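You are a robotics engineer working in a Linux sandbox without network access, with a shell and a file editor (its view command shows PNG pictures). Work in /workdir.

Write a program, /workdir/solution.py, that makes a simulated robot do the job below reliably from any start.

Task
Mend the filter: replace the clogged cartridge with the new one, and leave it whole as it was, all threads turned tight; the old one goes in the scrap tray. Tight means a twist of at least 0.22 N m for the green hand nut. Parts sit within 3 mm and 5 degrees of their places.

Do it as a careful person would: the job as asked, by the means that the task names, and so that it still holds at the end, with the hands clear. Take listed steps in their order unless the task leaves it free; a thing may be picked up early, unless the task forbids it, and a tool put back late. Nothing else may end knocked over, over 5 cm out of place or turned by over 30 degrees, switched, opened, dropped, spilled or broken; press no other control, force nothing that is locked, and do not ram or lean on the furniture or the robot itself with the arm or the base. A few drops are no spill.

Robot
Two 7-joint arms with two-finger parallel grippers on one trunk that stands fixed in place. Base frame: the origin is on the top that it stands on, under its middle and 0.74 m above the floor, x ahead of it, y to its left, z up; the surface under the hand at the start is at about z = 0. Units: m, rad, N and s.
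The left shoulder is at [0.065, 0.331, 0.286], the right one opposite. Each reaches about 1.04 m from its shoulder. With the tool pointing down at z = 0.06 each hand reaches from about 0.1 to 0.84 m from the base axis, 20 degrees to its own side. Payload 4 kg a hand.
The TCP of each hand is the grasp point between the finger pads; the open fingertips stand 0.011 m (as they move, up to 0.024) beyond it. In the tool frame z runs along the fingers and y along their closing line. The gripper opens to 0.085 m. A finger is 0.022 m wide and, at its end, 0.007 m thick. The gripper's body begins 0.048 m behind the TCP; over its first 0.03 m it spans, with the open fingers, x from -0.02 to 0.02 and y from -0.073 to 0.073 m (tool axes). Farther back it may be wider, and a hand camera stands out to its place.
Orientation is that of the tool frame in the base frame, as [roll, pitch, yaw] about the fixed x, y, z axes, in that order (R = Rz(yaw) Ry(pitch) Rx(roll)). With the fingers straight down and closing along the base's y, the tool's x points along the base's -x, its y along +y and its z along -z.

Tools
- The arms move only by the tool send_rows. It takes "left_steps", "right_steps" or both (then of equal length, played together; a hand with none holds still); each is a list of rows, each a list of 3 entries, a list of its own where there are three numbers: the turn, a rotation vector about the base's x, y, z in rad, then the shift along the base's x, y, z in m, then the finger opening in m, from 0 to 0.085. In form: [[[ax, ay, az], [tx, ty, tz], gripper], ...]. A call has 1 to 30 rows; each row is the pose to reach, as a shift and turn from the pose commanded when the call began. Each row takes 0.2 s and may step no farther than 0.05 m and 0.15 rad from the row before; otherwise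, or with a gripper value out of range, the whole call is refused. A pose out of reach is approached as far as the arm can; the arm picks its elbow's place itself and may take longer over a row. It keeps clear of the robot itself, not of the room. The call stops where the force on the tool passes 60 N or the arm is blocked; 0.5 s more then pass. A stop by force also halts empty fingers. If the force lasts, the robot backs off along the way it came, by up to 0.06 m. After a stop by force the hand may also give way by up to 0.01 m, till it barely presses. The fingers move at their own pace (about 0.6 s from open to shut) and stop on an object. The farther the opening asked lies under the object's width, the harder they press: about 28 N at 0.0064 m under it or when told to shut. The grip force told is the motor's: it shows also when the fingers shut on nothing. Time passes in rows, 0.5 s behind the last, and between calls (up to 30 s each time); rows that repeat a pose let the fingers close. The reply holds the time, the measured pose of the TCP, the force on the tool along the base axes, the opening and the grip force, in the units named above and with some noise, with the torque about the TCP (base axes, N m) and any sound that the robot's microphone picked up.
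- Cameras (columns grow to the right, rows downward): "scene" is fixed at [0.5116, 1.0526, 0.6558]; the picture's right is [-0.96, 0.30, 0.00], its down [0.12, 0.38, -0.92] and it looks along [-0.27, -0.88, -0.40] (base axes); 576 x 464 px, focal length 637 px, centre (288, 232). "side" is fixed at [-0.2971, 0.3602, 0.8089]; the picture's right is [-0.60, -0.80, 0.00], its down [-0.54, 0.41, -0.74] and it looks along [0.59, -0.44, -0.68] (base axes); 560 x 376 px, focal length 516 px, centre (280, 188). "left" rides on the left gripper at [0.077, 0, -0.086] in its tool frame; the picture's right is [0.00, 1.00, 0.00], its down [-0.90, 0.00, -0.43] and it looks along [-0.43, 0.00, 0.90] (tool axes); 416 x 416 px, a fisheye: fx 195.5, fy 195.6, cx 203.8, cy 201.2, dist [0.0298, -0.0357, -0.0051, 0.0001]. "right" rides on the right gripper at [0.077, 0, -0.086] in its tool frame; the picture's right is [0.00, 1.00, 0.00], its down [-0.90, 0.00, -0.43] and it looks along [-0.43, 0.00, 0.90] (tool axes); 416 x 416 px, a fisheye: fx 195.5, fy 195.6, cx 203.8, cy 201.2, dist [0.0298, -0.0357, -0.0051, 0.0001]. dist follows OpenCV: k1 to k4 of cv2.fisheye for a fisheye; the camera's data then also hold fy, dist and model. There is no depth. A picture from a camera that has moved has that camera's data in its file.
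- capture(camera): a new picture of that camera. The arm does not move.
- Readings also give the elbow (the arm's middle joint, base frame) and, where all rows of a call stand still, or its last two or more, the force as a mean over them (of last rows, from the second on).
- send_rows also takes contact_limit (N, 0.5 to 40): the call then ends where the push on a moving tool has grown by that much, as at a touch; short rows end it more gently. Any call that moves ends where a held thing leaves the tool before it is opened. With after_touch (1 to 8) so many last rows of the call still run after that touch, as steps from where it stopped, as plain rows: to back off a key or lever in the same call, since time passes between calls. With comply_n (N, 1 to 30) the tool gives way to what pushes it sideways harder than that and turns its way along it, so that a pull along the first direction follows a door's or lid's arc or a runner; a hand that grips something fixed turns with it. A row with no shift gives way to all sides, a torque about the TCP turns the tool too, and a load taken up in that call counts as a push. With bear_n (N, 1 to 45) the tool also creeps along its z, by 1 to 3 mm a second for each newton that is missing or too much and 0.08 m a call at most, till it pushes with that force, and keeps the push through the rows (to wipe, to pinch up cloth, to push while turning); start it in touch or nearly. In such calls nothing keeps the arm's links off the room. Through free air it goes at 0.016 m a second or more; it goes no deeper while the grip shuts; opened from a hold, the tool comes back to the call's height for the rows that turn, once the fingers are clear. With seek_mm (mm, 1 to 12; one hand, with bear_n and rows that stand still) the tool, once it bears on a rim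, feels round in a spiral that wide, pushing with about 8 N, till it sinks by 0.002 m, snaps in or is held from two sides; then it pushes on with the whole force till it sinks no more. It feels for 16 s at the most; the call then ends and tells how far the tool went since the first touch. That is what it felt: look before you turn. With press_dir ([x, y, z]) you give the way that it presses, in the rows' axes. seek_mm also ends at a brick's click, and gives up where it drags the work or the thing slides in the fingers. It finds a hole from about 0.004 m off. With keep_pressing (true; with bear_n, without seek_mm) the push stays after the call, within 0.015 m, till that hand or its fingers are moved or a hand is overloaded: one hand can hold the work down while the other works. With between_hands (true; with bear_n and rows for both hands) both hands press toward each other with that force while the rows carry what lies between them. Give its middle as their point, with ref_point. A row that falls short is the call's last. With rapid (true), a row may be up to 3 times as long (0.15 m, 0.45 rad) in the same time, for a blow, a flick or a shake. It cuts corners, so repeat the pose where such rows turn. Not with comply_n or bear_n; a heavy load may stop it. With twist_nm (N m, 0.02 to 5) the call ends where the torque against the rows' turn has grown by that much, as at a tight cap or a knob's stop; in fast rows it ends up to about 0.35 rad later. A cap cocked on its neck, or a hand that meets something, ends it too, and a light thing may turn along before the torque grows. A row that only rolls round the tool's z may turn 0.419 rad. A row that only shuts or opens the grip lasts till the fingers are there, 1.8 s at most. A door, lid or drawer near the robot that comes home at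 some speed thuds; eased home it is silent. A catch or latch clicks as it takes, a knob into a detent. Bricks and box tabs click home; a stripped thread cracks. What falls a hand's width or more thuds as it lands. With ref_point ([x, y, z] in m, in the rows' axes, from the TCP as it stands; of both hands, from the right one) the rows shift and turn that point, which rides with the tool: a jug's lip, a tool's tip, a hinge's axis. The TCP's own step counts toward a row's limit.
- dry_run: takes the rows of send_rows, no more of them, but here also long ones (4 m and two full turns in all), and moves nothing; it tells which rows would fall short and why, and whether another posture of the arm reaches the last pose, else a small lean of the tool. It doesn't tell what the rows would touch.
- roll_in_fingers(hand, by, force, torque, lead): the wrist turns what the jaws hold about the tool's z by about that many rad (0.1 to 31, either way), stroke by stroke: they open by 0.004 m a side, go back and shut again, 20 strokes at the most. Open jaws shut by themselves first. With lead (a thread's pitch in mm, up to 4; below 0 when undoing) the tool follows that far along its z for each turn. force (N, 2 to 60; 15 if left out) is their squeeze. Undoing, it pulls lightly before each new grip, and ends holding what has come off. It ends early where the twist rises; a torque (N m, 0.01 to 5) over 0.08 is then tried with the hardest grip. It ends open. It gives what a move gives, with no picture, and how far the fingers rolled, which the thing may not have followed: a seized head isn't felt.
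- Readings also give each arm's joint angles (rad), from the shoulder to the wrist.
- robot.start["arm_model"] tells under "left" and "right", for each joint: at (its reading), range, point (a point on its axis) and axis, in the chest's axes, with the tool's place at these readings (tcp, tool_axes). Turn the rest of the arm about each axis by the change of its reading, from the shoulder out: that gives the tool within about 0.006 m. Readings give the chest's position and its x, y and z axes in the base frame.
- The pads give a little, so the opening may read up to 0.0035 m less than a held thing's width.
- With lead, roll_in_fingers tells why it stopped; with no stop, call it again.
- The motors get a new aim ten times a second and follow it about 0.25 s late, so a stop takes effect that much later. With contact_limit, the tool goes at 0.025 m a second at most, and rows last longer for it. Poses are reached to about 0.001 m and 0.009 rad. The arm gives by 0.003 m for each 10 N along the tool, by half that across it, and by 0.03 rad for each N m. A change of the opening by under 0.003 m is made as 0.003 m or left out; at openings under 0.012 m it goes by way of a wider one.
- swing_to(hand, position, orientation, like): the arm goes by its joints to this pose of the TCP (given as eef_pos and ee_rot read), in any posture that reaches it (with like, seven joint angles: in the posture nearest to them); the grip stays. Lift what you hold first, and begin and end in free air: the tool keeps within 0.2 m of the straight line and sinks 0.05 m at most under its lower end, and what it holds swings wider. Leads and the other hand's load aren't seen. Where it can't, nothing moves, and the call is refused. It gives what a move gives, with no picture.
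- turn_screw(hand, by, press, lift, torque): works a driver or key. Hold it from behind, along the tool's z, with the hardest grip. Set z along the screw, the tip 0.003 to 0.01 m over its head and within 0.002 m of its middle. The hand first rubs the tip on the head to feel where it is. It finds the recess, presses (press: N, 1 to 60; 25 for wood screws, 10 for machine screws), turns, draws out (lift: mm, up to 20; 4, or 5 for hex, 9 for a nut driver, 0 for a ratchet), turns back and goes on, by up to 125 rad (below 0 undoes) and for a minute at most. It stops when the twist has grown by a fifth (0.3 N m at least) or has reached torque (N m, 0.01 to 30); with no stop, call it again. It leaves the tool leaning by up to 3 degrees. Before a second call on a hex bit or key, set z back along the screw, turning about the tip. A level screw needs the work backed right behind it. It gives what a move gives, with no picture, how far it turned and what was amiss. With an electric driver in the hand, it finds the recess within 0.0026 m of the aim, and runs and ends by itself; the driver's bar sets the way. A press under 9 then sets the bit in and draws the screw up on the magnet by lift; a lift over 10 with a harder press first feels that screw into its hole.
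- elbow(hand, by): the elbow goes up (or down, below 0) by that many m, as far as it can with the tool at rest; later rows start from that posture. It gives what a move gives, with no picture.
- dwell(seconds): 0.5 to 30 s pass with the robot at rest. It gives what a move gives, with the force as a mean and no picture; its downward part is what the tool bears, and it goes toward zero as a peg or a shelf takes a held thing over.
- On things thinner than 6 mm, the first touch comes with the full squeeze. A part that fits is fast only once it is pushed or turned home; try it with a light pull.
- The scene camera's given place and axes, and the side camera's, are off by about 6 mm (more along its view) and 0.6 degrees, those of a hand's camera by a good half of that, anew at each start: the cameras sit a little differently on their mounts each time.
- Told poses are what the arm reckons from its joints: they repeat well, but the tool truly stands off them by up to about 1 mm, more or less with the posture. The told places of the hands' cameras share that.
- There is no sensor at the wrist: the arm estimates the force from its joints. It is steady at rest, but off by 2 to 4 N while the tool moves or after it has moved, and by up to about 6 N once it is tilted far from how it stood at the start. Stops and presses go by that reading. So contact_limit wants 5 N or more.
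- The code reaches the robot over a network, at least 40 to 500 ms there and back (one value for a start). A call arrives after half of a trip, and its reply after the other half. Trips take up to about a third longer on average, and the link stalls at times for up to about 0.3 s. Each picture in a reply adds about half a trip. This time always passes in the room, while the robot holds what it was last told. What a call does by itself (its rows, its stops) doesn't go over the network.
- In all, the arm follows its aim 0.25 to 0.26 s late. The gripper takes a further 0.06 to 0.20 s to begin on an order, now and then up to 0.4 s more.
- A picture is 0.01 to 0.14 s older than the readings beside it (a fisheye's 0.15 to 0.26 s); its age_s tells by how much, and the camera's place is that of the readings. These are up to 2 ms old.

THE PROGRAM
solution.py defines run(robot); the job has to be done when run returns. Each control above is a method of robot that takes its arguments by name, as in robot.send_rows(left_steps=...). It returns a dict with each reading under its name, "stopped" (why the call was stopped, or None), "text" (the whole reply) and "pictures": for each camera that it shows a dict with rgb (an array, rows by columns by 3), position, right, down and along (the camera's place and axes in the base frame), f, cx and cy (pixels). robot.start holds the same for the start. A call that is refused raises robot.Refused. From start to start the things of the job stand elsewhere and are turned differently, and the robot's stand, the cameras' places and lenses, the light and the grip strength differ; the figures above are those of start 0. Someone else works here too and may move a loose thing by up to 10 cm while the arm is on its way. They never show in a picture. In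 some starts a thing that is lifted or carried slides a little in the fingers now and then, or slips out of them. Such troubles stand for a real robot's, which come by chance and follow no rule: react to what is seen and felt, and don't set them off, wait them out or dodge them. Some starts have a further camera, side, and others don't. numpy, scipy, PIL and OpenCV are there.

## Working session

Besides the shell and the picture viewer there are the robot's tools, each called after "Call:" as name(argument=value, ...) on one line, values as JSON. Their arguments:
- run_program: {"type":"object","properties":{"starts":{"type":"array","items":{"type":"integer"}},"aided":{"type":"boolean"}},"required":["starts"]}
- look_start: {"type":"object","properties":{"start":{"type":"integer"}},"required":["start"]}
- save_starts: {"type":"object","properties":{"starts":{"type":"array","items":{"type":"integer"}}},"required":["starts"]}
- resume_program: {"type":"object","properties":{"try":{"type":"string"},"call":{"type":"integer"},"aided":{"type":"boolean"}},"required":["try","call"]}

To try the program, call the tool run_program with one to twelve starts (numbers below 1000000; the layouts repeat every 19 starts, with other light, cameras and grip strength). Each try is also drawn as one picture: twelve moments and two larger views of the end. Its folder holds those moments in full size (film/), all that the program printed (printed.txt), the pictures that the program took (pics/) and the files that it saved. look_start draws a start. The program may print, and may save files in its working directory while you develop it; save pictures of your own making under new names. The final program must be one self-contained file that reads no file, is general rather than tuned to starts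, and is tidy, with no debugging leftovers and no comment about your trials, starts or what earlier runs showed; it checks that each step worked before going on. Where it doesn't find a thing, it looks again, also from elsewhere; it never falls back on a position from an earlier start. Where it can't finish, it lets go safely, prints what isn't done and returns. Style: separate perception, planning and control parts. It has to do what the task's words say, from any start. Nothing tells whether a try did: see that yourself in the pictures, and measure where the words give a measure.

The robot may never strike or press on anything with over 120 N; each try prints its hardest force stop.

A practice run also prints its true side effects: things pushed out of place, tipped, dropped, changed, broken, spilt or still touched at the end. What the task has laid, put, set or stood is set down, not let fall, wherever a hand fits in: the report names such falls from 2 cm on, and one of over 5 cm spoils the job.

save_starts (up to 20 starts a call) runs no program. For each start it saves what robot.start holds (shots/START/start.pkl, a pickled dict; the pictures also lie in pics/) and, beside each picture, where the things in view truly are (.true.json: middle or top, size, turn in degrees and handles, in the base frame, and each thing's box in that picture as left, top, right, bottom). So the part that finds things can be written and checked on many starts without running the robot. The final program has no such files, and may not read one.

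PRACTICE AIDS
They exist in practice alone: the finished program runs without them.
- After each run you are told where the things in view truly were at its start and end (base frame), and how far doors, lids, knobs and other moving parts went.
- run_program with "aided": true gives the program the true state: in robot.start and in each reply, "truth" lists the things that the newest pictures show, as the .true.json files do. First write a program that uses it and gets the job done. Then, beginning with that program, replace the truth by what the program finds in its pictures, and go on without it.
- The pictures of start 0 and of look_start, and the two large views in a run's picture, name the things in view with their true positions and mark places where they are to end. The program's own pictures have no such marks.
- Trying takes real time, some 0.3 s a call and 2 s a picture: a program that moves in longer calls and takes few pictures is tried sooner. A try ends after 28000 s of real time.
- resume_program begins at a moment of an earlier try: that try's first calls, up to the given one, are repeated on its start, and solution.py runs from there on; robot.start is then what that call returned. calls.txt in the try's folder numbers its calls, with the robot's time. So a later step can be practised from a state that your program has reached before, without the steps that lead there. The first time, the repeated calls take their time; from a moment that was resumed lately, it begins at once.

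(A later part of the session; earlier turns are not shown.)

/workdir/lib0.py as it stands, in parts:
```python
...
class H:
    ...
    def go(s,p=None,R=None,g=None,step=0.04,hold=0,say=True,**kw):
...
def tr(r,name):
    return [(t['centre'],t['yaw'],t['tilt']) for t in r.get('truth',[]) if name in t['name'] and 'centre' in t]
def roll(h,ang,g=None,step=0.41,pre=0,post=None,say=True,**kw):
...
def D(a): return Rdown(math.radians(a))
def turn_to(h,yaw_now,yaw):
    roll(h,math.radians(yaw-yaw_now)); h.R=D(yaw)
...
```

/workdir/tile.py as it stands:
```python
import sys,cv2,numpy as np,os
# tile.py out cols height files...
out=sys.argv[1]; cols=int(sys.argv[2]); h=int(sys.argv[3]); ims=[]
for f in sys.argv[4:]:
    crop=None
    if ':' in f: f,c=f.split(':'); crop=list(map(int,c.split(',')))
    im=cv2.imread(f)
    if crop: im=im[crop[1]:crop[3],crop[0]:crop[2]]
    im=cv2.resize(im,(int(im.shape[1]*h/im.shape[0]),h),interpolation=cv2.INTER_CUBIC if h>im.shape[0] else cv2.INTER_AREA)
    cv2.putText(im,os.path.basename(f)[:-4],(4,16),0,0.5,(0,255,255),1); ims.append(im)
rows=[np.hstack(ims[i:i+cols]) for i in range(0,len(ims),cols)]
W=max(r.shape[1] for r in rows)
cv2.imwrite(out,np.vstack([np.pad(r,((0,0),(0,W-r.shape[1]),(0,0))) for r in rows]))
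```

```bash
cd /workdir; cat runs/006_start0/printed.txt | sed 's/ T \[.*q \[.*\] stop/ stop/' | cut -c1-330 | grep -v '^\(left\|right\|chest\)_\?' | head -60
```

```text
go right t 118.3 p [ 0.35   -0.2703  0.4999] yaw -0.0 gap 0.0852 gf 0.1 F [-1.2  1.5 -1.1] stop None
go right t 120.5 p [ 0.3606 -0.3003  0.7802] yaw 0.1 gap 0.0852 gf 0.2 F [-1.4  1.5 -1.5] stop None
clock: 120.5
[0.057, 0.237, 0.08] 0 right hand would fall short: row 2, 3 (row 2: the arm would meet the other arm; short by 0.286 m and 0.0 rad; no clear posture reaches the last pose from here)
[0.057, 0.237, 0.08] 90 right hand would fall short: row 2, 3 (row 2: the arm would meet the other arm; short by 0.282 m and 1.344 rad; no clear posture reaches the last pose from here; it does with the tool turned by [0.262, 0.0, 0.0] rad about the base axes)
[0.057, 0.237, 0.08] 180 right hand would fall short: row 2, 3 (row 2: the arm would meet the other arm; short by 0.289 m and 2.74 rad; no clear posture reaches the last pose from here)
[0.039, 0.185, 0.08] 0 right hand would fall short: row 2, 3 (row 2: the arm would meet the other arm; short by 0.265 m and 0.0 rad; another posture of the arm reaches the last pose)
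[0.039, 0.185, 0.08] 90 right hand would fall short: row 2, 3 (row 2: the arm would meet the other arm; short by 0.264 m and 1.326 rad; another posture of the arm reaches the last pose)
[0.039, 0.185, 0.08] 180 right hand would fall short: row 2, 3 (row 2: the arm would meet the other arm; short by 0.266 m and 2.67 rad; another posture of the arm reaches the last pose)
[0.089, 0.076, 0.08] 0 right hand would fall short: row 2, 3 (row 2: the arm would meet the other arm; short by 0.151 m and 0.0 rad; another posture of the arm reaches the last pose)
[0.089, 0.076, 0.08] 90 right hand would fall short: row 2, 3 (row 2: the arm would meet the other arm; short by 0.158 m and 1.1 rad; another posture of the arm reaches the last pose)
[0.089, 0.076, 0.08] 180 right hand would fall short: row 2, 3 (row 2: the arm would meet the other arm; short by 0.072 m and 1.03 rad; another posture of the arm reaches the last pose)
[0.077, 0.153, 0.08] 0 right hand would fall short: row 2, 3 (row 2: the arm would meet the other arm; short by 0.215 m and 0.0 rad; another posture of the arm reaches the last pose)
[0.077, 0.153, 0.08] 90 right hand would fall short: row 2, 3 (row 2: the arm would meet the other arm; short by 0.215 m and 1.274 rad; another posture of the arm reaches the last pose)
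[0.077, 0.153, 0.08] 180 right hand would fall short: row 2, 3 (row 2: the arm would meet the other arm; short by 0.217 m and 2.566 rad; another posture of the arm reaches the last pose)
[0.0, 0.0, 0.2] 0 right hand would fall short: row 2, 3 (row 2: the arm would meet the robot's body; short by 0.038 m and 0.0 rad; no clear posture reaches the last pose from here; it does with the tool turned by [-0.524, 0.0, 0.0] rad about the base axes)
[0.0, 0.0, 0.2] 90 right hand would fall short: row 2, 3 (row 2: the arm would meet the robot's body; short by 0.033 m and 0.175 rad; no clear posture reaches the last pose from here)
[0.0, 0.0, 0.2] 180 right hand would fall short: row 2, 3 (row 2: joint 6, 7 at its end (1 is at the shoulder); short by 0.012 m and 0.157 rad; no clear posture reaches the last pose from here; it does with the tool turned by [0.0, 0.262, 0.0] rad about the base axes)
go left t 123.7 p [0.1891 0.1254 0.2204] yaw -91.9 gap 0.0308 gf 20.6 F [-1.6  0.4 -0.4] stop None
roll left t 128.5 p [0.1889 0.1263 0.2196] yaw 0.0 gap 0.0308 gf 20.9 F [-0.6 -0.3 -0.2] stop None
go left t 130.1 p [0.3006 0.1201 0.2197] yaw 0.1 gap 0.0308 gf 21.1 F [-1.2  0.3  0. ] stop None
go left t 131.7 p [0.3004 0.1198 0.0373] yaw 0.0 gap 0.0304 gf 20.9 F [-1.3  0.6  0.6] stop None
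go left t 133.4 p [0.3004 0.12   0.0329] yaw 0.0 gap 0.0304 gf 20.8 F [-1.2  0.7  0.8] stop stopped in row 5 (left hand): the force on the tool changed by as much as was asked; the commanded pose now lies on the row's line, as far along as the tool got
go left t 134.6 p [0.3004 0.12   0.0328] yaw 0.0 gap 0.05 gf 0.1 F [-1.3  0.4  0.1] stop None
go left t 135.7 p [0.2993 0.1203 0.0806] yaw 0.1 gap 0.05 gf 0.0 F [-0.2 -0.4 -0.4] stop None
[([0.3, 0.12, 0.013], -120.0, 0), ([0.189, 0.014, 0.165], -90.0, 0)]
go left t 137.3 p [0.299  0.1203 0.2197] yaw 0.0 gap 0.05 gf 0.1 F [-1.2  0.5  0.3] stop None
go left t 138.5 p [0.1887 0.1265 0.2198] yaw 0.1 gap 0.05 gf 0.1 F [0.  0.9 0.4] stop None
go left t 141.7 p [0.1887 0.0136 0.2194] yaw 0.1 gap 0.05 gf 0.1 F [-1.   0.7  0.7] stop None
go left t 143.2 p [0.189  0.0142 0.2097] yaw -30.1 gap 0.05 gf 0.1 F [-1.2  0.1  0.7] stop None
go left t 144.5 p [0.1891 0.0137 0.1802] yaw -30.0 gap 0.05 gf 0.0 F [-0.6  1.5  0.3] stop None
roll left t 150.9 p [0.1895 0.0143 0.1816] yaw -92.1 gap 0.0304 gf 16.5 F [0.1 5.9 2.5] stop None
go left t 152.1 p [0.1895 0.0143 0.1816] yaw -92.0 gap 0.0304 gf 16.8 F [  2.9   2.8 -11.6] stop None
roll left t 158.2 p [0.1892 0.0136 0.1822] yaw -30.4 gap 0.0448 gf 0.1 F [-0.5  1.3  0.3] stop None
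roll left t 163.7 p [0.1891 0.0147 0.183 ] yaw -92.0 gap 0.0304 gf 21.2 F [-1.6  6.8  2.8] stop None
go left t 165.4 p [0.1891 0.0146 0.183 ] yaw -91.6 gap 0.0304 gf 17.4 F [  0.5   3.5 -11.6] stop None
roll left t 171.9 p [0.1886 0.0136 0.1833] yaw -30.4 gap 0.0448 gf 0.1 F [-0.9  0.2  0.5] stop None
roll left t 176.9 p [0.1891 0.0151 0.1842] yaw -91.9 gap 0.0304 gf 21.5 F [0.  5.  2.5] stop None
go left t 178.1 p [0.1891 0.0151 0.1842] yaw -91.7 gap 0.0304 gf 21.6 F [ 1.4  3.  -9.1] stop None
roll left t 184.5 p [0.1894 0.0131 0.1842] yaw -30.4 gap 0.0448 gf 0.1 F [-1.   0.6 -0.5] stop None
roll left t 189.6 p [0.1892 0.0143 0.185 ] yaw -91.9 gap 0.0304 gf 16.3 F [-1.   6.5  1.6] stop None
go left t 190.8 p [0.1892 0.0143 0.1851] yaw -91.8 gap 0.0304 gf 16.3 F [  1.3   4.5 -11.9] stop None
roll left t 197.6 p [0.1892 0.0138 0.185 ] yaw -30.4 gap 0.0448 gf 0.1 F [-0.4  0.8  0.5] stop None
roll left t 202.8 p [0.1894 0.0146 0.186 ] yaw -91.7 gap 0.0304 gf 17.0 F [0.  5.9 0. ] stop None
go left t 204.0 p [0.1894 0.0146 0.186 ] yaw -91.7 gap 0.0304 gf 16.9 F [  2.4   3.5 -13. ] stop None
roll left t 210.8 p [0.1889 0.0137 0.1862] yaw -30.4 gap 0.0448 gf 0.1 F [-1.8  0.6  1.2] stop None
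roll left t 215.7 p [0.1892 0.015  0.187 ] yaw -92.0 gap 0.0304 gf 20.8 F [-0.7  7.1  0.7] stop None
go left t 217.4 p [0.1892 0.0149 0.187 ] yaw -91.6 gap 0.0304 gf 16.8 F [  2.1   4.  -12.5] stop None
roll left t 224.4 p [0.1891 0.0138 0.187 ] yaw -30.3 gap 0.0448 gf 0.0 F [-0.5  2.2  0. ] stop None
roll left t 229.2 p [0.1891 0.0145 0.1879] yaw -91.7 gap 0.0304 gf 17.1 F [0.1 7.3 0.8] stop None
go left t 230.4 p [0.1891 0.0145 0.1879] yaw -91.5 gap 0.0304 gf 16.3 F [  1.9   4.9 -12.5] stop None
roll left t 236.9 p [0.1887 0.0132 0.1881] yaw -30.3 gap 0.0448 gf 0.1 F [-2.1  0.5  0.5] stop None
roll left t 241.8 p [0.1891 0.0146 0.1887] yaw -91.8 gap 0.0304 gf 16.6 F [0.8 5.8 0.5] stop None
go left t 243.1 p [0.1888 0.0144 0.193 ] yaw -91.9 gap 0.0304 gf 17.1 F [ 2.7  5.6 -0.6] stop None
turns 6.621040904026739
go left t 244.0 p [0.1887 0.0139 0.2203] yaw -92.2 gap 0.0304 gf 16.7 F [-0.4  1.  -0.6] stop None
roll left t 248.3 p [0.1888 0.0135 0.2196] yaw 0.1 gap 0.0304 gf 16.8 F [-0.9  0.6 -0.8] stop None
go left t 249.8 p [0.3205 0.0403 0.2199] yaw 0.1 gap 0.0304 gf 16.3 F [-0.7 -0.1  0.5] stop None
go left t 251.4 p [0.3198 0.0396 0.0364] yaw -0.0 gap 0.0304 gf 16.7 F [-0.2  0.4 -0.5] stop None
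go left t 253.7 p [0.319  0.0395 0.0287] yaw -0.0 gap 0.0304 gf 16.6 F [-1.5  1.5  0.5] stop stopped in row 7 (left hand): the force on the tool changed by as much as was asked; the commanded pose now lies on the row's line, as far along as the tool got
```

```bash
cd /workdir && cat runs/006_start0/printed.txt | sed 's/ T \[.*q \[.*\] stop/ stop/' | cut -c1-150 | grep -v '^\(left\|right\|chest\)_\?' | sed -n '61,98p'; ls runs/006_start0/pics | grep png | tr '\n' ' '; tail -3 runs/006_start0/calls.txt
```

```text
go left t 254.9 p [0.3191 0.0395 0.0286] yaw -0.0 gap 0.05 gf 0.1 F [-1.3  1.4  0. ] stop None
go left t 256.5 p [0.3201 0.0406 0.2205] yaw -0.0 gap 0.05 gf 0.0 F [-0.8  0.8 -0.9] stop None
roll left t 258.2 p [0.3204 0.0401 0.2199] yaw 90.1 gap 0.05 gf 0.0 F [-1.5  0.1  0.1] stop None
go left t 259.7 p [0.1893 0.0705 0.2001] yaw 90.0 gap 0.0448 gf 0.1 F [-0.9  0.6 -0.2] stop None
go left t 261.3 p [0.1896 0.0704 0.1656] yaw 90.0 gap 0.0448 gf 0.0 F [-0.4  1.   0.3] stop None
go left t 263.5 p [0.1897 0.0705 0.1658] yaw 90.0 gap 0.026 gf 27.0 F [-0.3  1.1  0.4] stop None
go left t 265.6 p [0.1893 0.0702 0.19  ] yaw 90.0 gap 0.026 gf 27.7 F [-0.2  0.5 -1.7] stop None
[([0.189, 0.07, 0.17], -90.0, 0)]
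go left t 266.6 p [0.1894 0.0711 0.2201] yaw 90.0 gap 0.026 gf 27.7 F [-0.4  1.4 -1.3] stop None
go left t 269.0 p [ 0.3306 -0.0802  0.2197] yaw 90.0 gap 0.026 gf 27.4 F [-0.5  1.9 -0.1] stop None
go left t 270.6 p [ 0.3302 -0.0794  0.0335] yaw 89.9 gap 0.026 gf 27.5 F [-0.3  0.9 -1.2] stop None
go left t 272.9 p [ 0.331  -0.0796  0.026 ] yaw 90.0 gap 0.026 gf 27.2 F [ 0.1 -0.1 -0.2] stop stopped in row 8 (left hand): the force on the tool cha
go left t 274.3 p [ 0.3309 -0.0793  0.026 ] yaw 90.0 gap 0.0456 gf 0.1 F [-0.6  0.8  0.2] stop None
go left t 275.4 p [ 0.3299 -0.0799  0.07  ] yaw 90.0 gap 0.0456 gf 0.0 F [-1.   1.1  0.2] stop None
[([0.331, -0.08, 0.006], -90.0, 0)]
go left t 277.2 p [ 0.3296 -0.0795  0.2099] yaw 90.0 gap 0.0456 gf 0.0 F [0.  0.7 0.1] stop None
go left t 279.1 p [0.1889 0.0707 0.1994] yaw 90.0 gap 0.0756 gf 0.0 F [-1.   1.   0.1] stop None
go left t 280.9 p [0.1881 0.0706 0.1272] yaw 90.0 gap 0.0756 gf 0.0 F [-0.9  0.5  0.1] stop None
go left t 282.6 p [0.1886 0.0705 0.1275] yaw 90.0 gap 0.0544 gf 24.6 F [0.2 1.1 0.4] stop None
go left t 284.5 p [0.1883 0.0698 0.1394] yaw 90.0 gap 0.0544 gf 24.0 F [-0.6  0.7 -2.2] stop None
go left t 287.7 p [0.1884 0.07   0.2699] yaw 90.0 gap 0.0544 gf 24.2 F [-1.2  0.9 -2.8] stop None
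[([0.188, 0.07, 0.243], -90.0, 0)] [([0.27, 0.208, 0.048], 124.0, 0), ([0.189, 0.07, 0.088], -90.0, 0)]
go left t 290.6 p [ 0.2994 -0.2295  0.269 ] yaw 89.9 gap 0.0544 gf 24.7 F [-0.9  1.2 -1. ] stop None
go left t 292.2 p [ 0.2999 -0.2301  0.0964] yaw 90.0 gap 0.0544 gf 24.7 F [-0.9  1.  -1.8] stop None
go left t 294.5 p [ 0.2999 -0.2303  0.0876] yaw 90.0 gap 0.0544 gf 24.3 F [-0.4  0.7 -0.8] stop stopped in row 8 (left hand): the force on the tool ch
go left t 295.8 p [ 0.2999 -0.2304  0.0878] yaw 90.0 gap 0.0752 gf 0.1 F [-0.3  0.6  1. ] stop None
go left t 297.2 p [ 0.2999 -0.2291  0.2102] yaw 90.0 gap 0.0752 gf 0.0 F [-0.8  1.2 -0.8] stop None
[([0.299, -0.231, 0.061], -90.0, 0)]
go left t 299.9 p [0.1885 0.0706 0.1997] yaw 90.0 gap 0.0604 gf 0.1 F [-0.3 -0.8 -0.1] stop None
[{'name': 'new cartridge', 'centre': [0.27, 0.208, 0.048], 'size': [0.042, 0.04, 0.096], 'yaw': 124.0, 'tilt': 0, 'foot_top_z': [0.0, 0.096]}, {'name'
go left t 301.5 p [0.1887 0.0708 0.1246] yaw 90.0 gap 0.0604 gf 0.2 F [-0.6  0.2  1.8] stop None
go left t 303.2 p [0.1887 0.0706 0.1251] yaw 90.0 gap 0.04 gf 25.0 F [-0.3  1.7  0.9] stop None
go left t 304.8 p [0.1888 0.0705 0.1275] yaw 90.0 gap 0.04 gf 24.9 F [ 0.4  0.4 -0.2] stop None
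go left t 306.5 p [0.1888 0.0707 0.1317] yaw 90.0 gap 0.04 gf 24.9 F [-0.7  0.5 -0.2] stop None
go left t 308.5 p [0.1888 0.0707 0.1399] yaw 90.0 gap 0.04 gf 25.2 F [-0.5 -0.1 -0.6] stop None
go left t 311.8 p [0.1892 0.0703 0.2704] yaw 90.0 gap 0.04 gf 24.5 F [-1.4  0.4 -0.1] stop None
[([0.27, 0.208, 0.048], 124.0, 0), ([0.189, 0.07, 0.233], -90.0, 0)]
go left t 314.2 p [ 0.1777 -0.125   0.27  ] yaw 90.0 gap 0.04 gf 25.0 F [-1.2  1.5 -0.1] stop None
055_right.png 075_left.png 082_left.png 085_left.png 138_left.png 140_left.png 142_left.png 144_left.png 146_scene.png 147_side.png 153_left.png 156_left.png 159_left.png 161_left.png 164_left.png 165_scene.png 166_side.png 172_left.png 174_left.png 176_left.png 178_left.png 184_left.png 185_scene.png 186_side.png 192_left.png 194_left.png 196_left.png 198_scene.png 199_side.png 165 325.5 s capture
166 325.7 s capture
167 326.6 s send_rows
```

```bash
cd /workdir && P=runs/006_start0/pics; python3 tile.py v/t.png 4 470 $P/055_right.png $P/075_left.png $P/082_left.png $P/085_left.png $P/142_left.png $P/144_left.png $P/153_left.png $P/156_left.png $P/161_left.png $P/164_left.png $P/174_left.png $P/184_left.png $P/192_left.png $P/194_left.png $P/196_left.png $P/198_scene.png:220,220,380,380
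```

```text
(no output)
```

View /workdir/v/t.png

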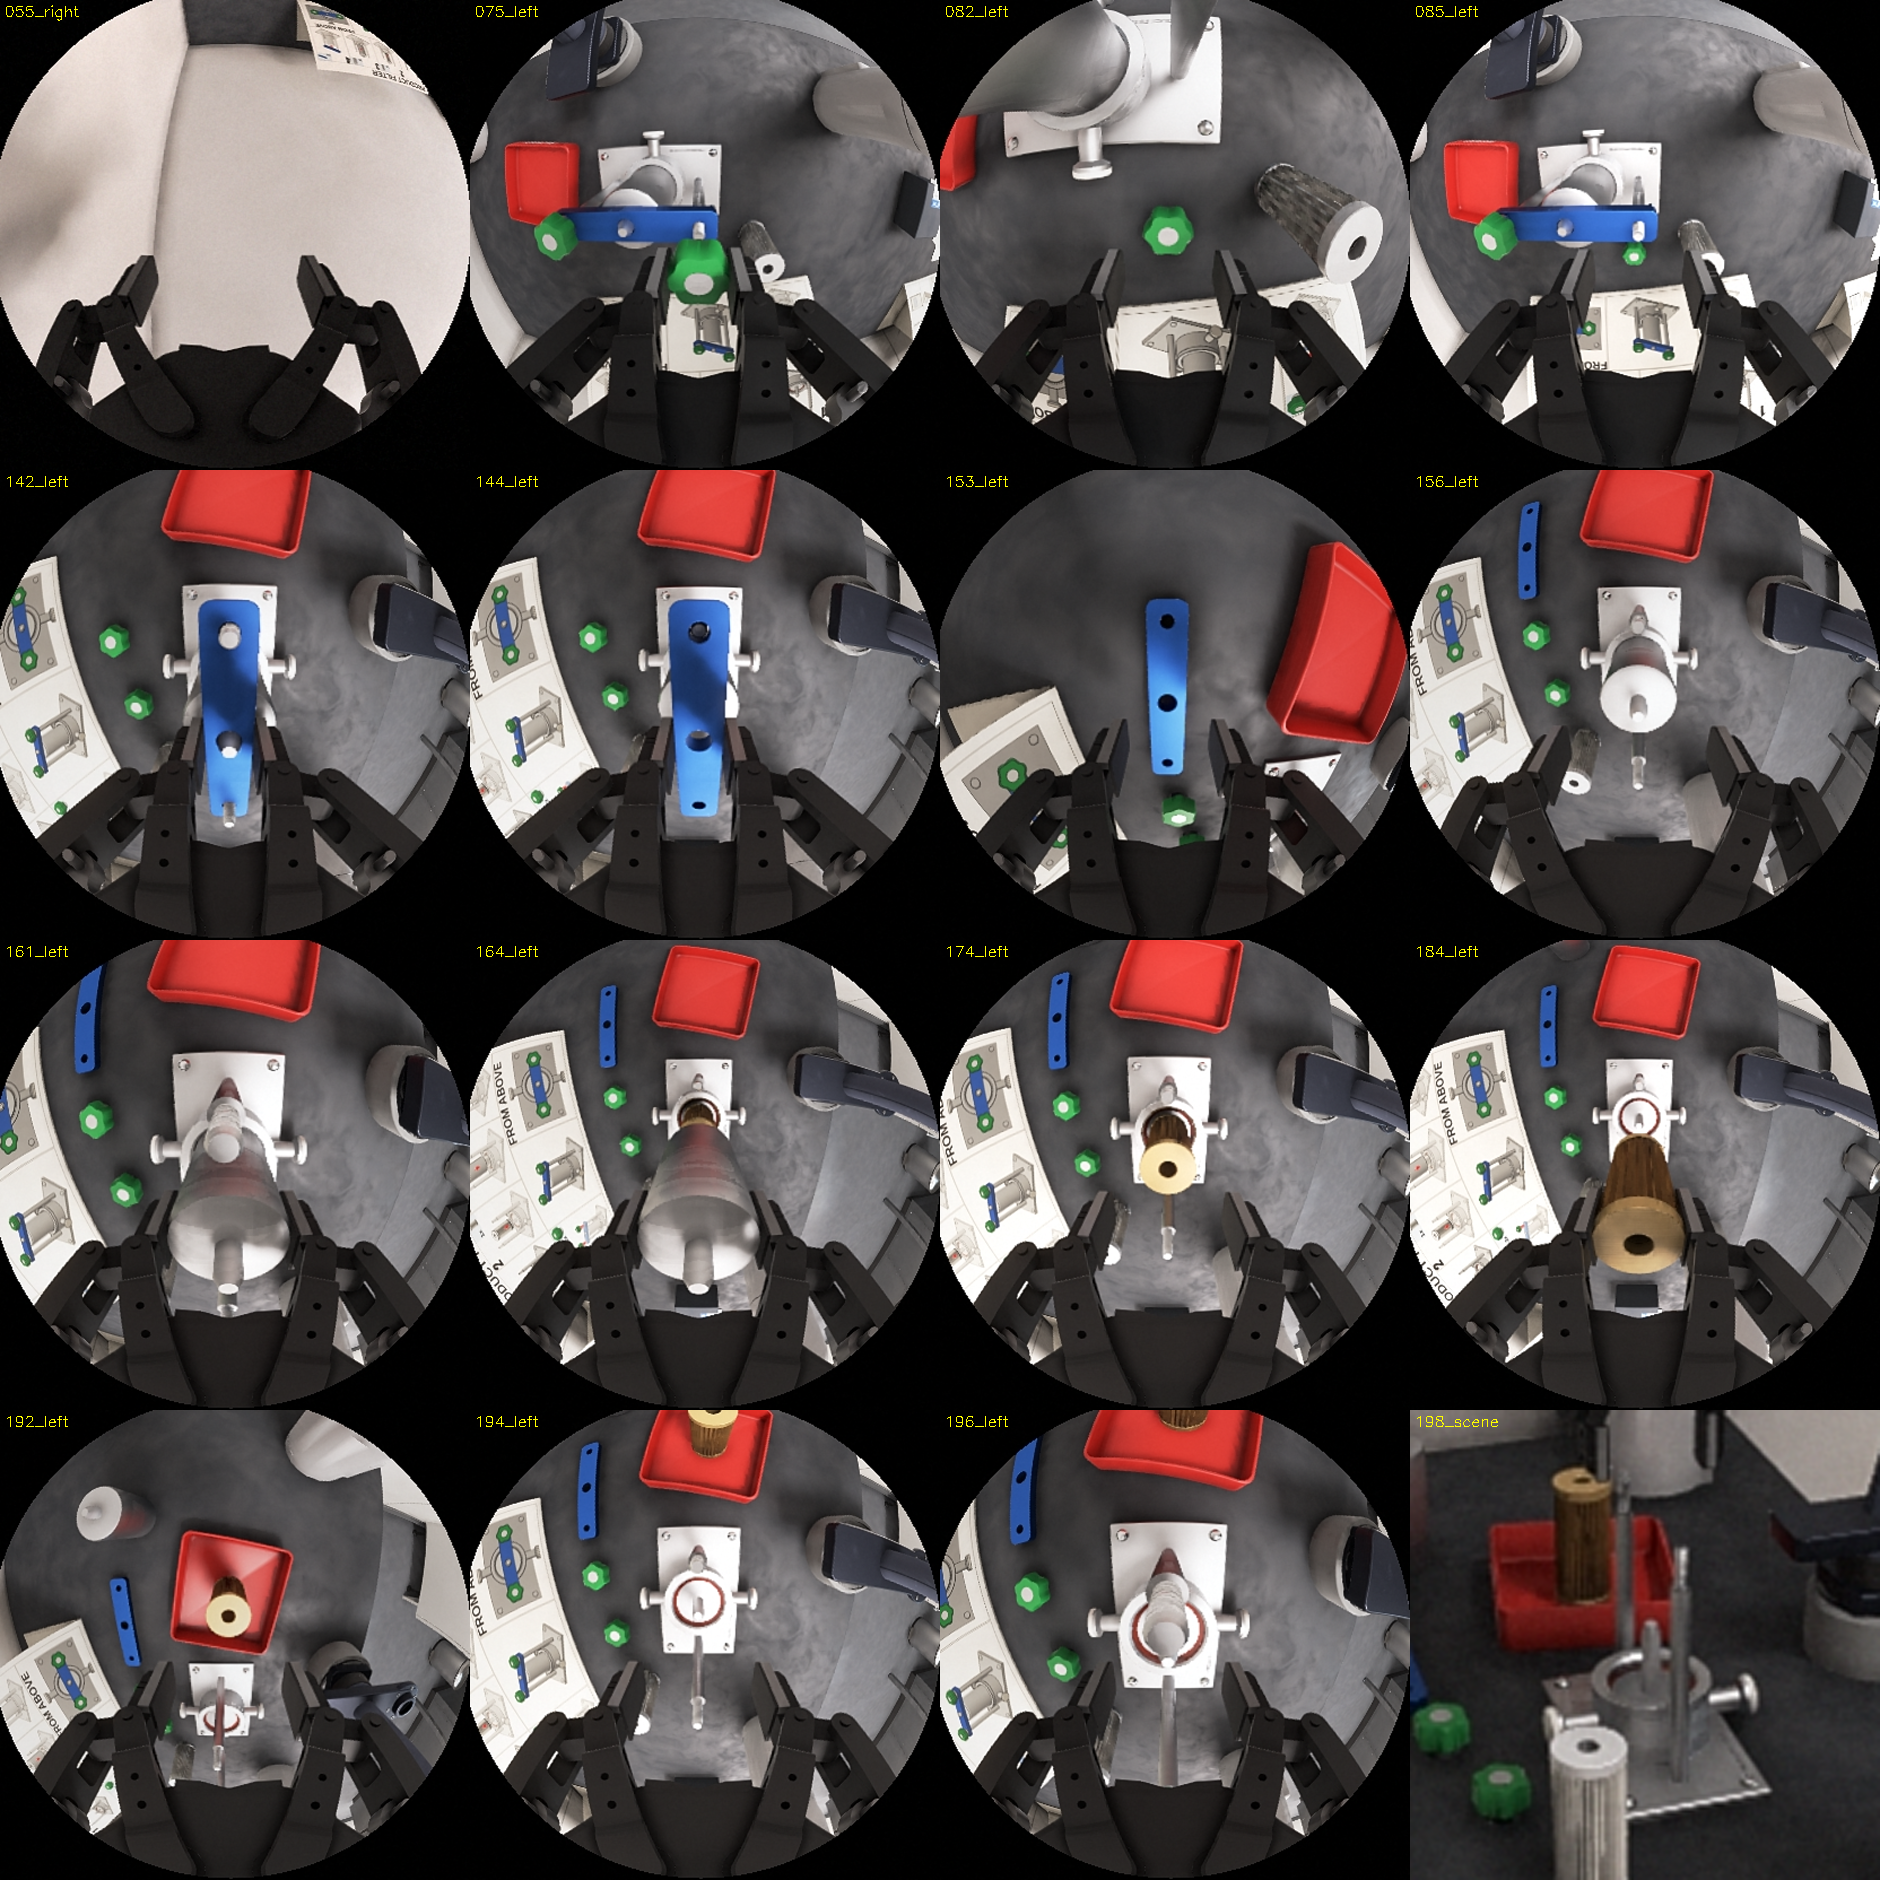

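```bash
cd /workdir && cat > exp5.py <<'E'
def probe(h,xy,ztop,zend,offs,tag):
    for o in offs:
        p=np.array(xy)+np.array(o)/1000
        h.go([*p,ztop],say=False)
        h.go([*p,zend],step=0.005,contact_limit=6,say=False)
        print(tag,o,'z',h.mp[2],'dxy',((h.mp[:2]-xy)*1000).round(1),h.f,bool(h.last['stopped']),h.last['clock'])
        if o is not offs[-1]: h.go([*h.p[:2],ztop],say=False,step=0.02)
def run(robot):
    L=H(robot,'left'); L.g=0.06; L.R=D(90)
    cap=lambda c='left': robot.capture(camera=c)
    C=(0.189,0.07)
    turn_to(L,90,0)
    L.go([0.27,0.208,0.22]); L.go([0.27,0.208,0.14]); cap()
    turn_to(L,0,-30)
    L.go([0.27,0.208,0.085],step=0.02); L.go(g=0.03,hold=1); cap()
    L.go([0.27,0.208,0.27]); turn_to(L,-30,90); L.go([*C,0.27]); r=cap(); print(tr(r,'new'))
    probe(L,C,0.175,0.118,[(4,0),(0,3),(2,0),(0,0)],'cart')
    L.go(g=0.06,hold=1); L.go([*C,0.21]); r=cap(); print(tr(r,'new'))
    L.go([0.299,-0.231,0.21],g=0.075); cap(); L.go([0.299,-0.231,0.16]); cap(); L.go([0.299,-0.231,0.088],step=0.02); L.go(g=0.045,hold=1)
    L.go([0.299,-0.231,0.27]); L.go([*C,0.27]); r=cap(); print(tr(r,'bell'))
    probe(L,C,0.235,0.21,[(7,0),(0,5),(3,0)],'bell top')
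    L.go([*C,0.155])
    probe(L,C,0.155,0.12,[(4,0),(0,3),(2,0),(0,0)],'bell')
    L.go(g=0.075,hold=1); L.go([*C,0.21]); r=cap(); print(tr(r,'bell'))
    L.go([0.331,-0.08,0.21],g=0.045); L.go([0.331,-0.08,0.026],step=0.03); L.go(g=0.018,hold=1)
    L.go([0.331,-0.08,0.21]); L.go([*C,0.21]); r=cap(); print(tr(r,'yoke'))
    probe(L,C,0.195,0.16,[(3,0),(0,2),(1,0),(0,0)],'yoke')
    L.go(g=0.045,hold=1); L.go([*C,0.22]); r=cap(); print(tr(r,'yoke'))
    L.go([0.32,0.039,0.22],g=0.05); turn_to(L,90,120); L.go([0.32,0.039,0.029],step=0.03); L.go(g=0.025,hold=1)
    L.go([0.32,0.039,0.22]); turn_to(L,120,270); L.go([0.189,0.014,0.22]); r=cap(); print(tr(r,'nut'))
    probe(L,(0.189,0.014),0.205,0.18,[(4,0),(0,3),(2,0),(0,1),(0,0)],'nut')
    r=cap(); print(tr(r,'nut'))
    L.go(hold=1)
E
cat lib0.py exp5.py > solution.py
```

```text
(no output)
```

Call:
resume_program(try="006_start0", call=167, aided=true)

```text
start 0: the program ran to its end; ended at 457 s after 102 calls; force stops 0; side effects: none; picture: runs/007_start0/film.png
truly, at the start (base frame, m): new cartridge middle [0.27, 0.208, 0.048], turned 124.0 degrees; filter bell middle [0.189, 0.07, 0.101], turned -90.0 degrees; clamp yoke middle [0.189, 0.07, 0.146], turned -90.0 degrees; green hand nut middle [0.189, 0.126, 0.165], turned -90.0 degrees; green hand nut middle [0.189, 0.014, 0.165], turned -90.0 degrees; scrap tray top [0.178, -0.125, 0.004], turned 79.0 degrees; filter leaflet middle [0.483, 0.132, 0.133], turned -82.0 degrees; scrap tray middle [0.178, -0.125, 0.018], turned -101.0 degrees
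truly, at the end (base frame, m): new cartridge middle [0.189, 0.071, 0.088], turned -124.0 degrees; filter bell middle [0.189, 0.071, 0.101], turned -90.0 degrees; clamp yoke middle [0.189, 0.071, 0.146], turned -90.0 degrees; green hand nut middle [0.3, 0.119, 0.013], turned -121.0 degrees; green hand nut middle [0.32, -0.013, 0.013], turned -159.0 degrees; clogged cartridge middle [0.178, -0.125, 0.052], turned -90.0 degrees; scrap tray top [0.178, -0.125, 0.004], turned 79.0 degrees; scrap tray middle [0.178, -0.125, 0.018], turned -101.0 degrees; filter leaflet middle [0.483, 0.132, 0.133], turned -82.0 degrees
 0) z 0.1931 dxy [2.8 0.1] [-2.1  1.5  1.2] True 411.9
yoke (0, 2) z 0.1934 dxy [0.4 2.1] [ 0.   0.5 -0.6] True 414.7
yoke (1, 0) z 0.1656 dxy [ 0.5 -0.1] [-1.1  1.1  0.7] True 418.7
yoke (0, 0) z 0.1656 dxy [0.2 0.2] [-1.   0.3  1.1] True 422.9
go left t 424.2 p [0.1892 0.0702 0.1655] yaw 89.9 gap 0.0456 gf 0.1 F [-0.9  0.2  0.6] T [-0.06 -0.15  0.04] q [-1.173, -0.344, -1.983, 2.176, -0.414, 0.869, 1.018] stop None
go left t 425.2 p [0.1887 0.0705 0.2196] yaw 89.9 gap 0.0456 gf 0.0 F [-1.3  0.8 -0.6] T [-0.1  -0.12 -0.04] q [-0.99, -0.227, -1.847, 2.072, -0.257, 1.021, 0.845] stop None
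[([0.189, 0.071, 0.146], -90.0, 0)]
go left t 426.9 p [0.32   0.0393 0.2197] yaw 89.9 gap 0.0504 gf 0.0 F [-1.8  0.8  0.3] T [-0.16 -0.17  0.08] q [-1.588, -0.478, -2.044, 1.789, -0.459, 1.168, 1.264] stop None
roll left t 427.9 p [0.3205 0.039  0.2196] yaw 120.2 gap 0.0504 gf 0.1 F [-1.8  1.   0.1] T [-0.22 -0.36  0.  ] q [-1.452, -0.698, -1.663, 1.791, -0.716, 1.34, 0.997] stop None
go left t 429.9 p [0.3196 0.0388 0.0284] yaw 120.0 gap 0.0504 gf 0.1 F [-1.5  0.1  0.2] T [ 0.06 -0.03  0.03] q [-1.635, -0.974, -2.004, 2.021, -1.124, 0.979, 1.29] stop None
go left t 431.4 p [0.3196 0.0391 0.0285] yaw 119.9 gap 0.0256 gf 0.0 F [-1.5  0.6  0.1] T [-0.02 -0.04  0.02] q [-1.635, -0.972, -2.002, 2.023, -1.124, 0.979, 1.292] stop None
go left t 433.0 p [0.3201 0.0391 0.2203] yaw 119.9 gap 0.0256 gf 0.0 F [-1.2  0.  -1. ] T [ 0.02 -0.23 -0.13] q [-1.45, -0.688, -1.674, 1.791, -0.705, 1.333, 0.991] stop None
roll left t 436.0 p [0.3201 0.039  0.2202] yaw -89.8 gap 0.0256 gf 0.1 F [-1.   0.8  0.8] T [-0.07 -0.31 -0.05] q [-1.527, -1.164, -1.148, 1.791, -1.061, 1.859, -1.236] stop None
go left t 438.7 p [0.1884 0.0138 0.2203] yaw -90.1 gap 0.0256 gf 0.1 F [-0.7  0.4  0.9] T [-0.08  0.01 -0.04] q [-0.986, -0.744, -1.447, 1.932, -0.754, 1.389, -1.817] stop None
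[([0.3, 0.119, 0.013], -121.0, 0), ([0.32, -0.013, 0.013], -159.0, 0)]
nut (4, 0) z 0.1794 dxy [4.2 0.8] [-1.2  0.7  1.2] False 441.4
nut (0, 3) z 0.1795 dxy [0.1 2.8] [-0.9  1.6  0.3] False 444.9
nut (2, 0) z 0.18 dxy [1.9 0.2] [-2.   0.9  0.2] False 448.4
nut (0, 1) z 0.1802 dxy [-0.2  1.8] [-1.2 -0.5  0.4] False 451.9
nut (0, 0) z 0.1794 dxy [-0.4  0.3] [-1.4  0.5  1.3] False 455.5
[([0.3, 0.119, 0.013], -121.0, 0), ([0.32, -0.013, 0.013], -159.0, 0)]
go left t 456.7 p [0.1885 0.0141 0.1797] yaw -90.1 gap 0.0256 gf 0.2 F [-1.3  0.6  1.4] T [-0.07 -0.07 -0.08] q [-1.035, -0.737, -1.58, 2.007, -0.789, 1.251, -1.806] stop None
```

```bash
cd /workdir; cat runs/007_start0/printed.txt | sed 's/ T \[.*q \[.*\] stop/ stop/' | cut -c1-200 | grep -v '^\(go\|roll\)' | head -60; tail -2 runs/007_start0/calls.txt
```

```text
[([0.189, 0.068, 0.233], -117.0, 0)]
cart (4, 0) z 0.1717 dxy [ 4.4 -0.3] [-2.5  1.3  0.7] True 344.2
cart (0, 3) z 0.1252 dxy [0.3 2. ] [-0.5  0.6  1.4] True 349.1
cart (2, 0) z 0.1251 dxy [1.1 1.1] [-1.6  0.8  1.9] True 354.3
cart (0, 0) z 0.1249 dxy [0.7 0.6] [-2.   1.3  1.6] True 359.5
[([0.189, 0.07, 0.088], -117.0, 0)]
[([0.189, 0.071, 0.242], -90.0, 0)]
bell top (7, 0) z 0.2241 dxy [ 6.9 -0.8] [-1.2  0.2 -2.1] True 375.9
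bell top (0, 5) z 0.224 dxy [0.4 5.6] [-1.1  1.4 -1.1] True 379.0
bell top (3, 0) z 0.2095 dxy [ 3.  -0.8] [-1.2  0.1 -1.2] False 382.3
bell (4, 0) z 0.1361 dxy [ 3.5 -0.6] [-2.3  0.7 -2.1] True 386.2
bell (0, 3) z 0.136 dxy [0.2 2.7] [-0.6 -0.7 -1.5] True 389.7
bell (2, 0) z 0.136 dxy [2.  0.8] [-1.3  0.5 -1.5] True 393.3
bell (0, 0) z 0.1278 dxy [ 0.4 -0.7] [-1.1  1.1 -0.6] True 397.2
[([0.189, 0.071, 0.101], -90.0, 0)]
[([0.188, 0.072, 0.19], -90.0, 0)]
yoke (3, 0) z 0.1931 dxy [2.8 0.1] [-2.1  1.5  1.2] True 411.9
yoke (0, 2) z 0.1934 dxy [0.4 2.1] [ 0.   0.5 -0.6] True 414.7
yoke (1, 0) z 0.1656 dxy [ 0.5 -0.1] [-1.1  1.1  0.7] True 418.7
yoke (0, 0) z 0.1656 dxy [0.2 0.2] [-1.   0.3  1.1] True 422.9
[([0.189, 0.071, 0.146], -90.0, 0)]
[([0.3, 0.119, 0.013], -121.0, 0), ([0.32, -0.013, 0.013], -159.0, 0)]
nut (4, 0) z 0.1794 dxy [4.2 0.8] [-1.2  0.7  1.2] False 441.4
nut (0, 3) z 0.1795 dxy [0.1 2.8] [-0.9  1.6  0.3] False 444.9
nut (2, 0) z 0.18 dxy [1.9 0.2] [-2.   0.9  0.2] False 448.4
nut (0, 1) z 0.1802 dxy [-0.2  1.8] [-1.2 -0.5  0.4] False 451.9
nut (0, 0) z 0.1794 dxy [-0.4  0.3] [-1.4  0.5  1.3] False 455.5
[([0.3, 0.119, 0.013], -121.0, 0), ([0.32, -0.013, 0.013], -159.0, 0)]
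268 455.6 s capture
269 456.7 s send_rows
```

```bash
cd /workdir && P=runs/007_start0/pics; F=$(ls $P/*_left.png | tail -11); echo $F; python3 tile.py v/t.png 4 420 $F; grep -n "" runs/007_start0/calls.txt | tail -32 | tr '\n' ';'
```

```text
runs/007_start0/pics/212_left.png runs/007_start0/pics/216_left.png runs/007_start0/pics/231_left.png runs/007_start0/pics/233_left.png runs/007_start0/pics/235_left.png runs/007_start0/pics/241_left.png runs/007_start0/pics/265_left.png runs/007_start0/pics/271_left.png runs/007_start0/pics/286_left.png runs/007_start0/pics/295_left.png runs/007_start0/pics/310_left.png
238:238 416.4 s send_rows;239:239 418.7 s send_rows;240:240 419.7 s send_rows;241:241 420.6 s send_rows;242:242 422.9 s send_rows;243:243 424.2 s send_rows;244:244 425.2 s send_rows;245:245 425.4 s capture;246:246 426.9 s send_rows;247:247 427.9 s send_rows;248:248 429.9 s send_rows;249:249 431.4 s send_rows;250:250 433.0 s send_rows;251:251 436.0 s send_rows;252:252 438.7 s send_rows;253:253 438.9 s capture;254:254 439.8 s send_rows;255:255 441.4 s send_rows;256:256 442.4 s send_rows;257:257 443.3 s send_rows;258:258 444.9 s send_rows;259:259 445.9 s send_rows;260:260 446.8 s send_rows;261:261 448.4 s send_rows;262:262 449.5 s send_rows;263:263 450.3 s send_rows;264:264 451.9 s send_rows;265:265 453.0 s send_rows;266:266 453.8 s send_rows;267:267 455.5 s send_rows;268:268 455.6 s capture;269:269 456.7 s send_rows;
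```

View /workdir/v/t.png

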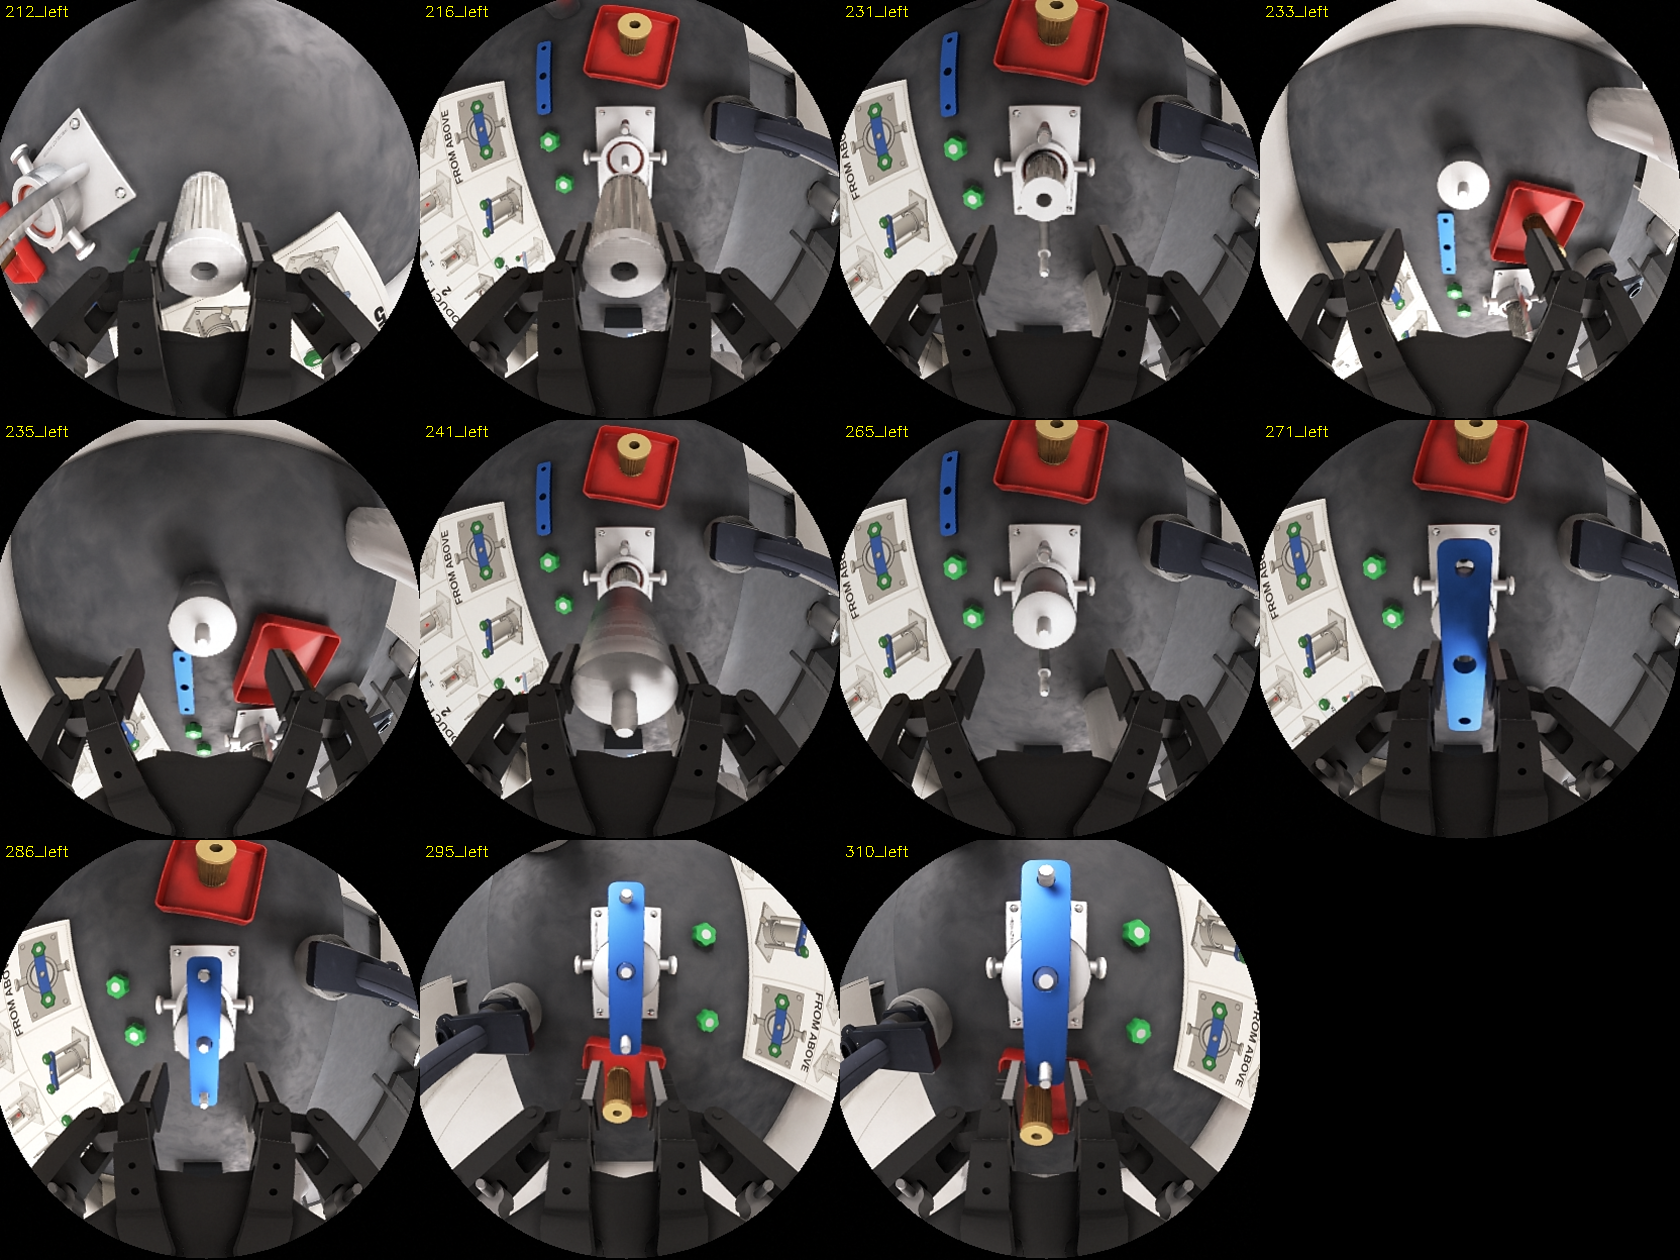

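```bash
cd /workdir && cat > exp6.py <<'E'
def probe(h,xy,ztop,zend,offs,tag):
    for o in offs:
        p=np.array(xy)+np.array(o)/1000
        h.go([*p,ztop],say=False)
        h.go([*p,zend],step=0.005,contact_limit=6,say=False)
        print(tag,o,'z',h.mp[2],'dxy',((h.mp[:2]-xy)*1000).round(1),h.f,bool(h.last['stopped']),h.last['clock'],tr(h.last,'nut')[:1])
        if o is not offs[-1]: h.go([*h.p[:2],ztop],say=False,step=0.02)
def run(robot):
    L=H(robot,'left'); L.g=0.025; L.R=D(-92)
    cap=lambda c='left': robot.capture(camera=c)
    N=np.array([0.189,0.126])
    L.go([*N,0.21]); cap()
    probe(L,N,0.205,0.18,[(6,0),(4,0),(0,3),(2,0),(0,-1),(0,0)],'nut')
    L.R=D(-92)
    z=L.mp[2]
    for i in range(3):
        L.go([*N,z-0.0015],say=False)
        roll(L,-5.236/3,twist_nm=0.3); print(tr(L.last,'nut')[:1])
        L.go([*N,L.mp[2]+0.003],hold=2); z=min(z,L.mp[2])
    for i in range(10):
        z=L.mp[2]
        L.go([*N,z-0.0005],say=False)
        roll(L,5.236,g=0.045,pre=1)
        r=roll(L,-5.236,g=0.025,pre=1,twist_nm=0.25); print(tr(L.last,'nut')[:1])
        if r['stopped']: break
    cap()
    L.go(hold=3); print(tr(L.last,'nut')[:1])
    roll(L,0.1); L.go(hold=3); print(tr(L.last,'nut')[:1])
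    for i in range(8):
        roll(L,-0.04,say=False); L.go(hold=3); print(tr(L.last,'nut')[:1])
        if abs(L.t[2])>0.7: break
    L.go(g=0.045,hold=3); print(tr(L.last,'nut')[:1])
E
cat lib0.py exp6.py > solution.py
```

```text
(no output)
```

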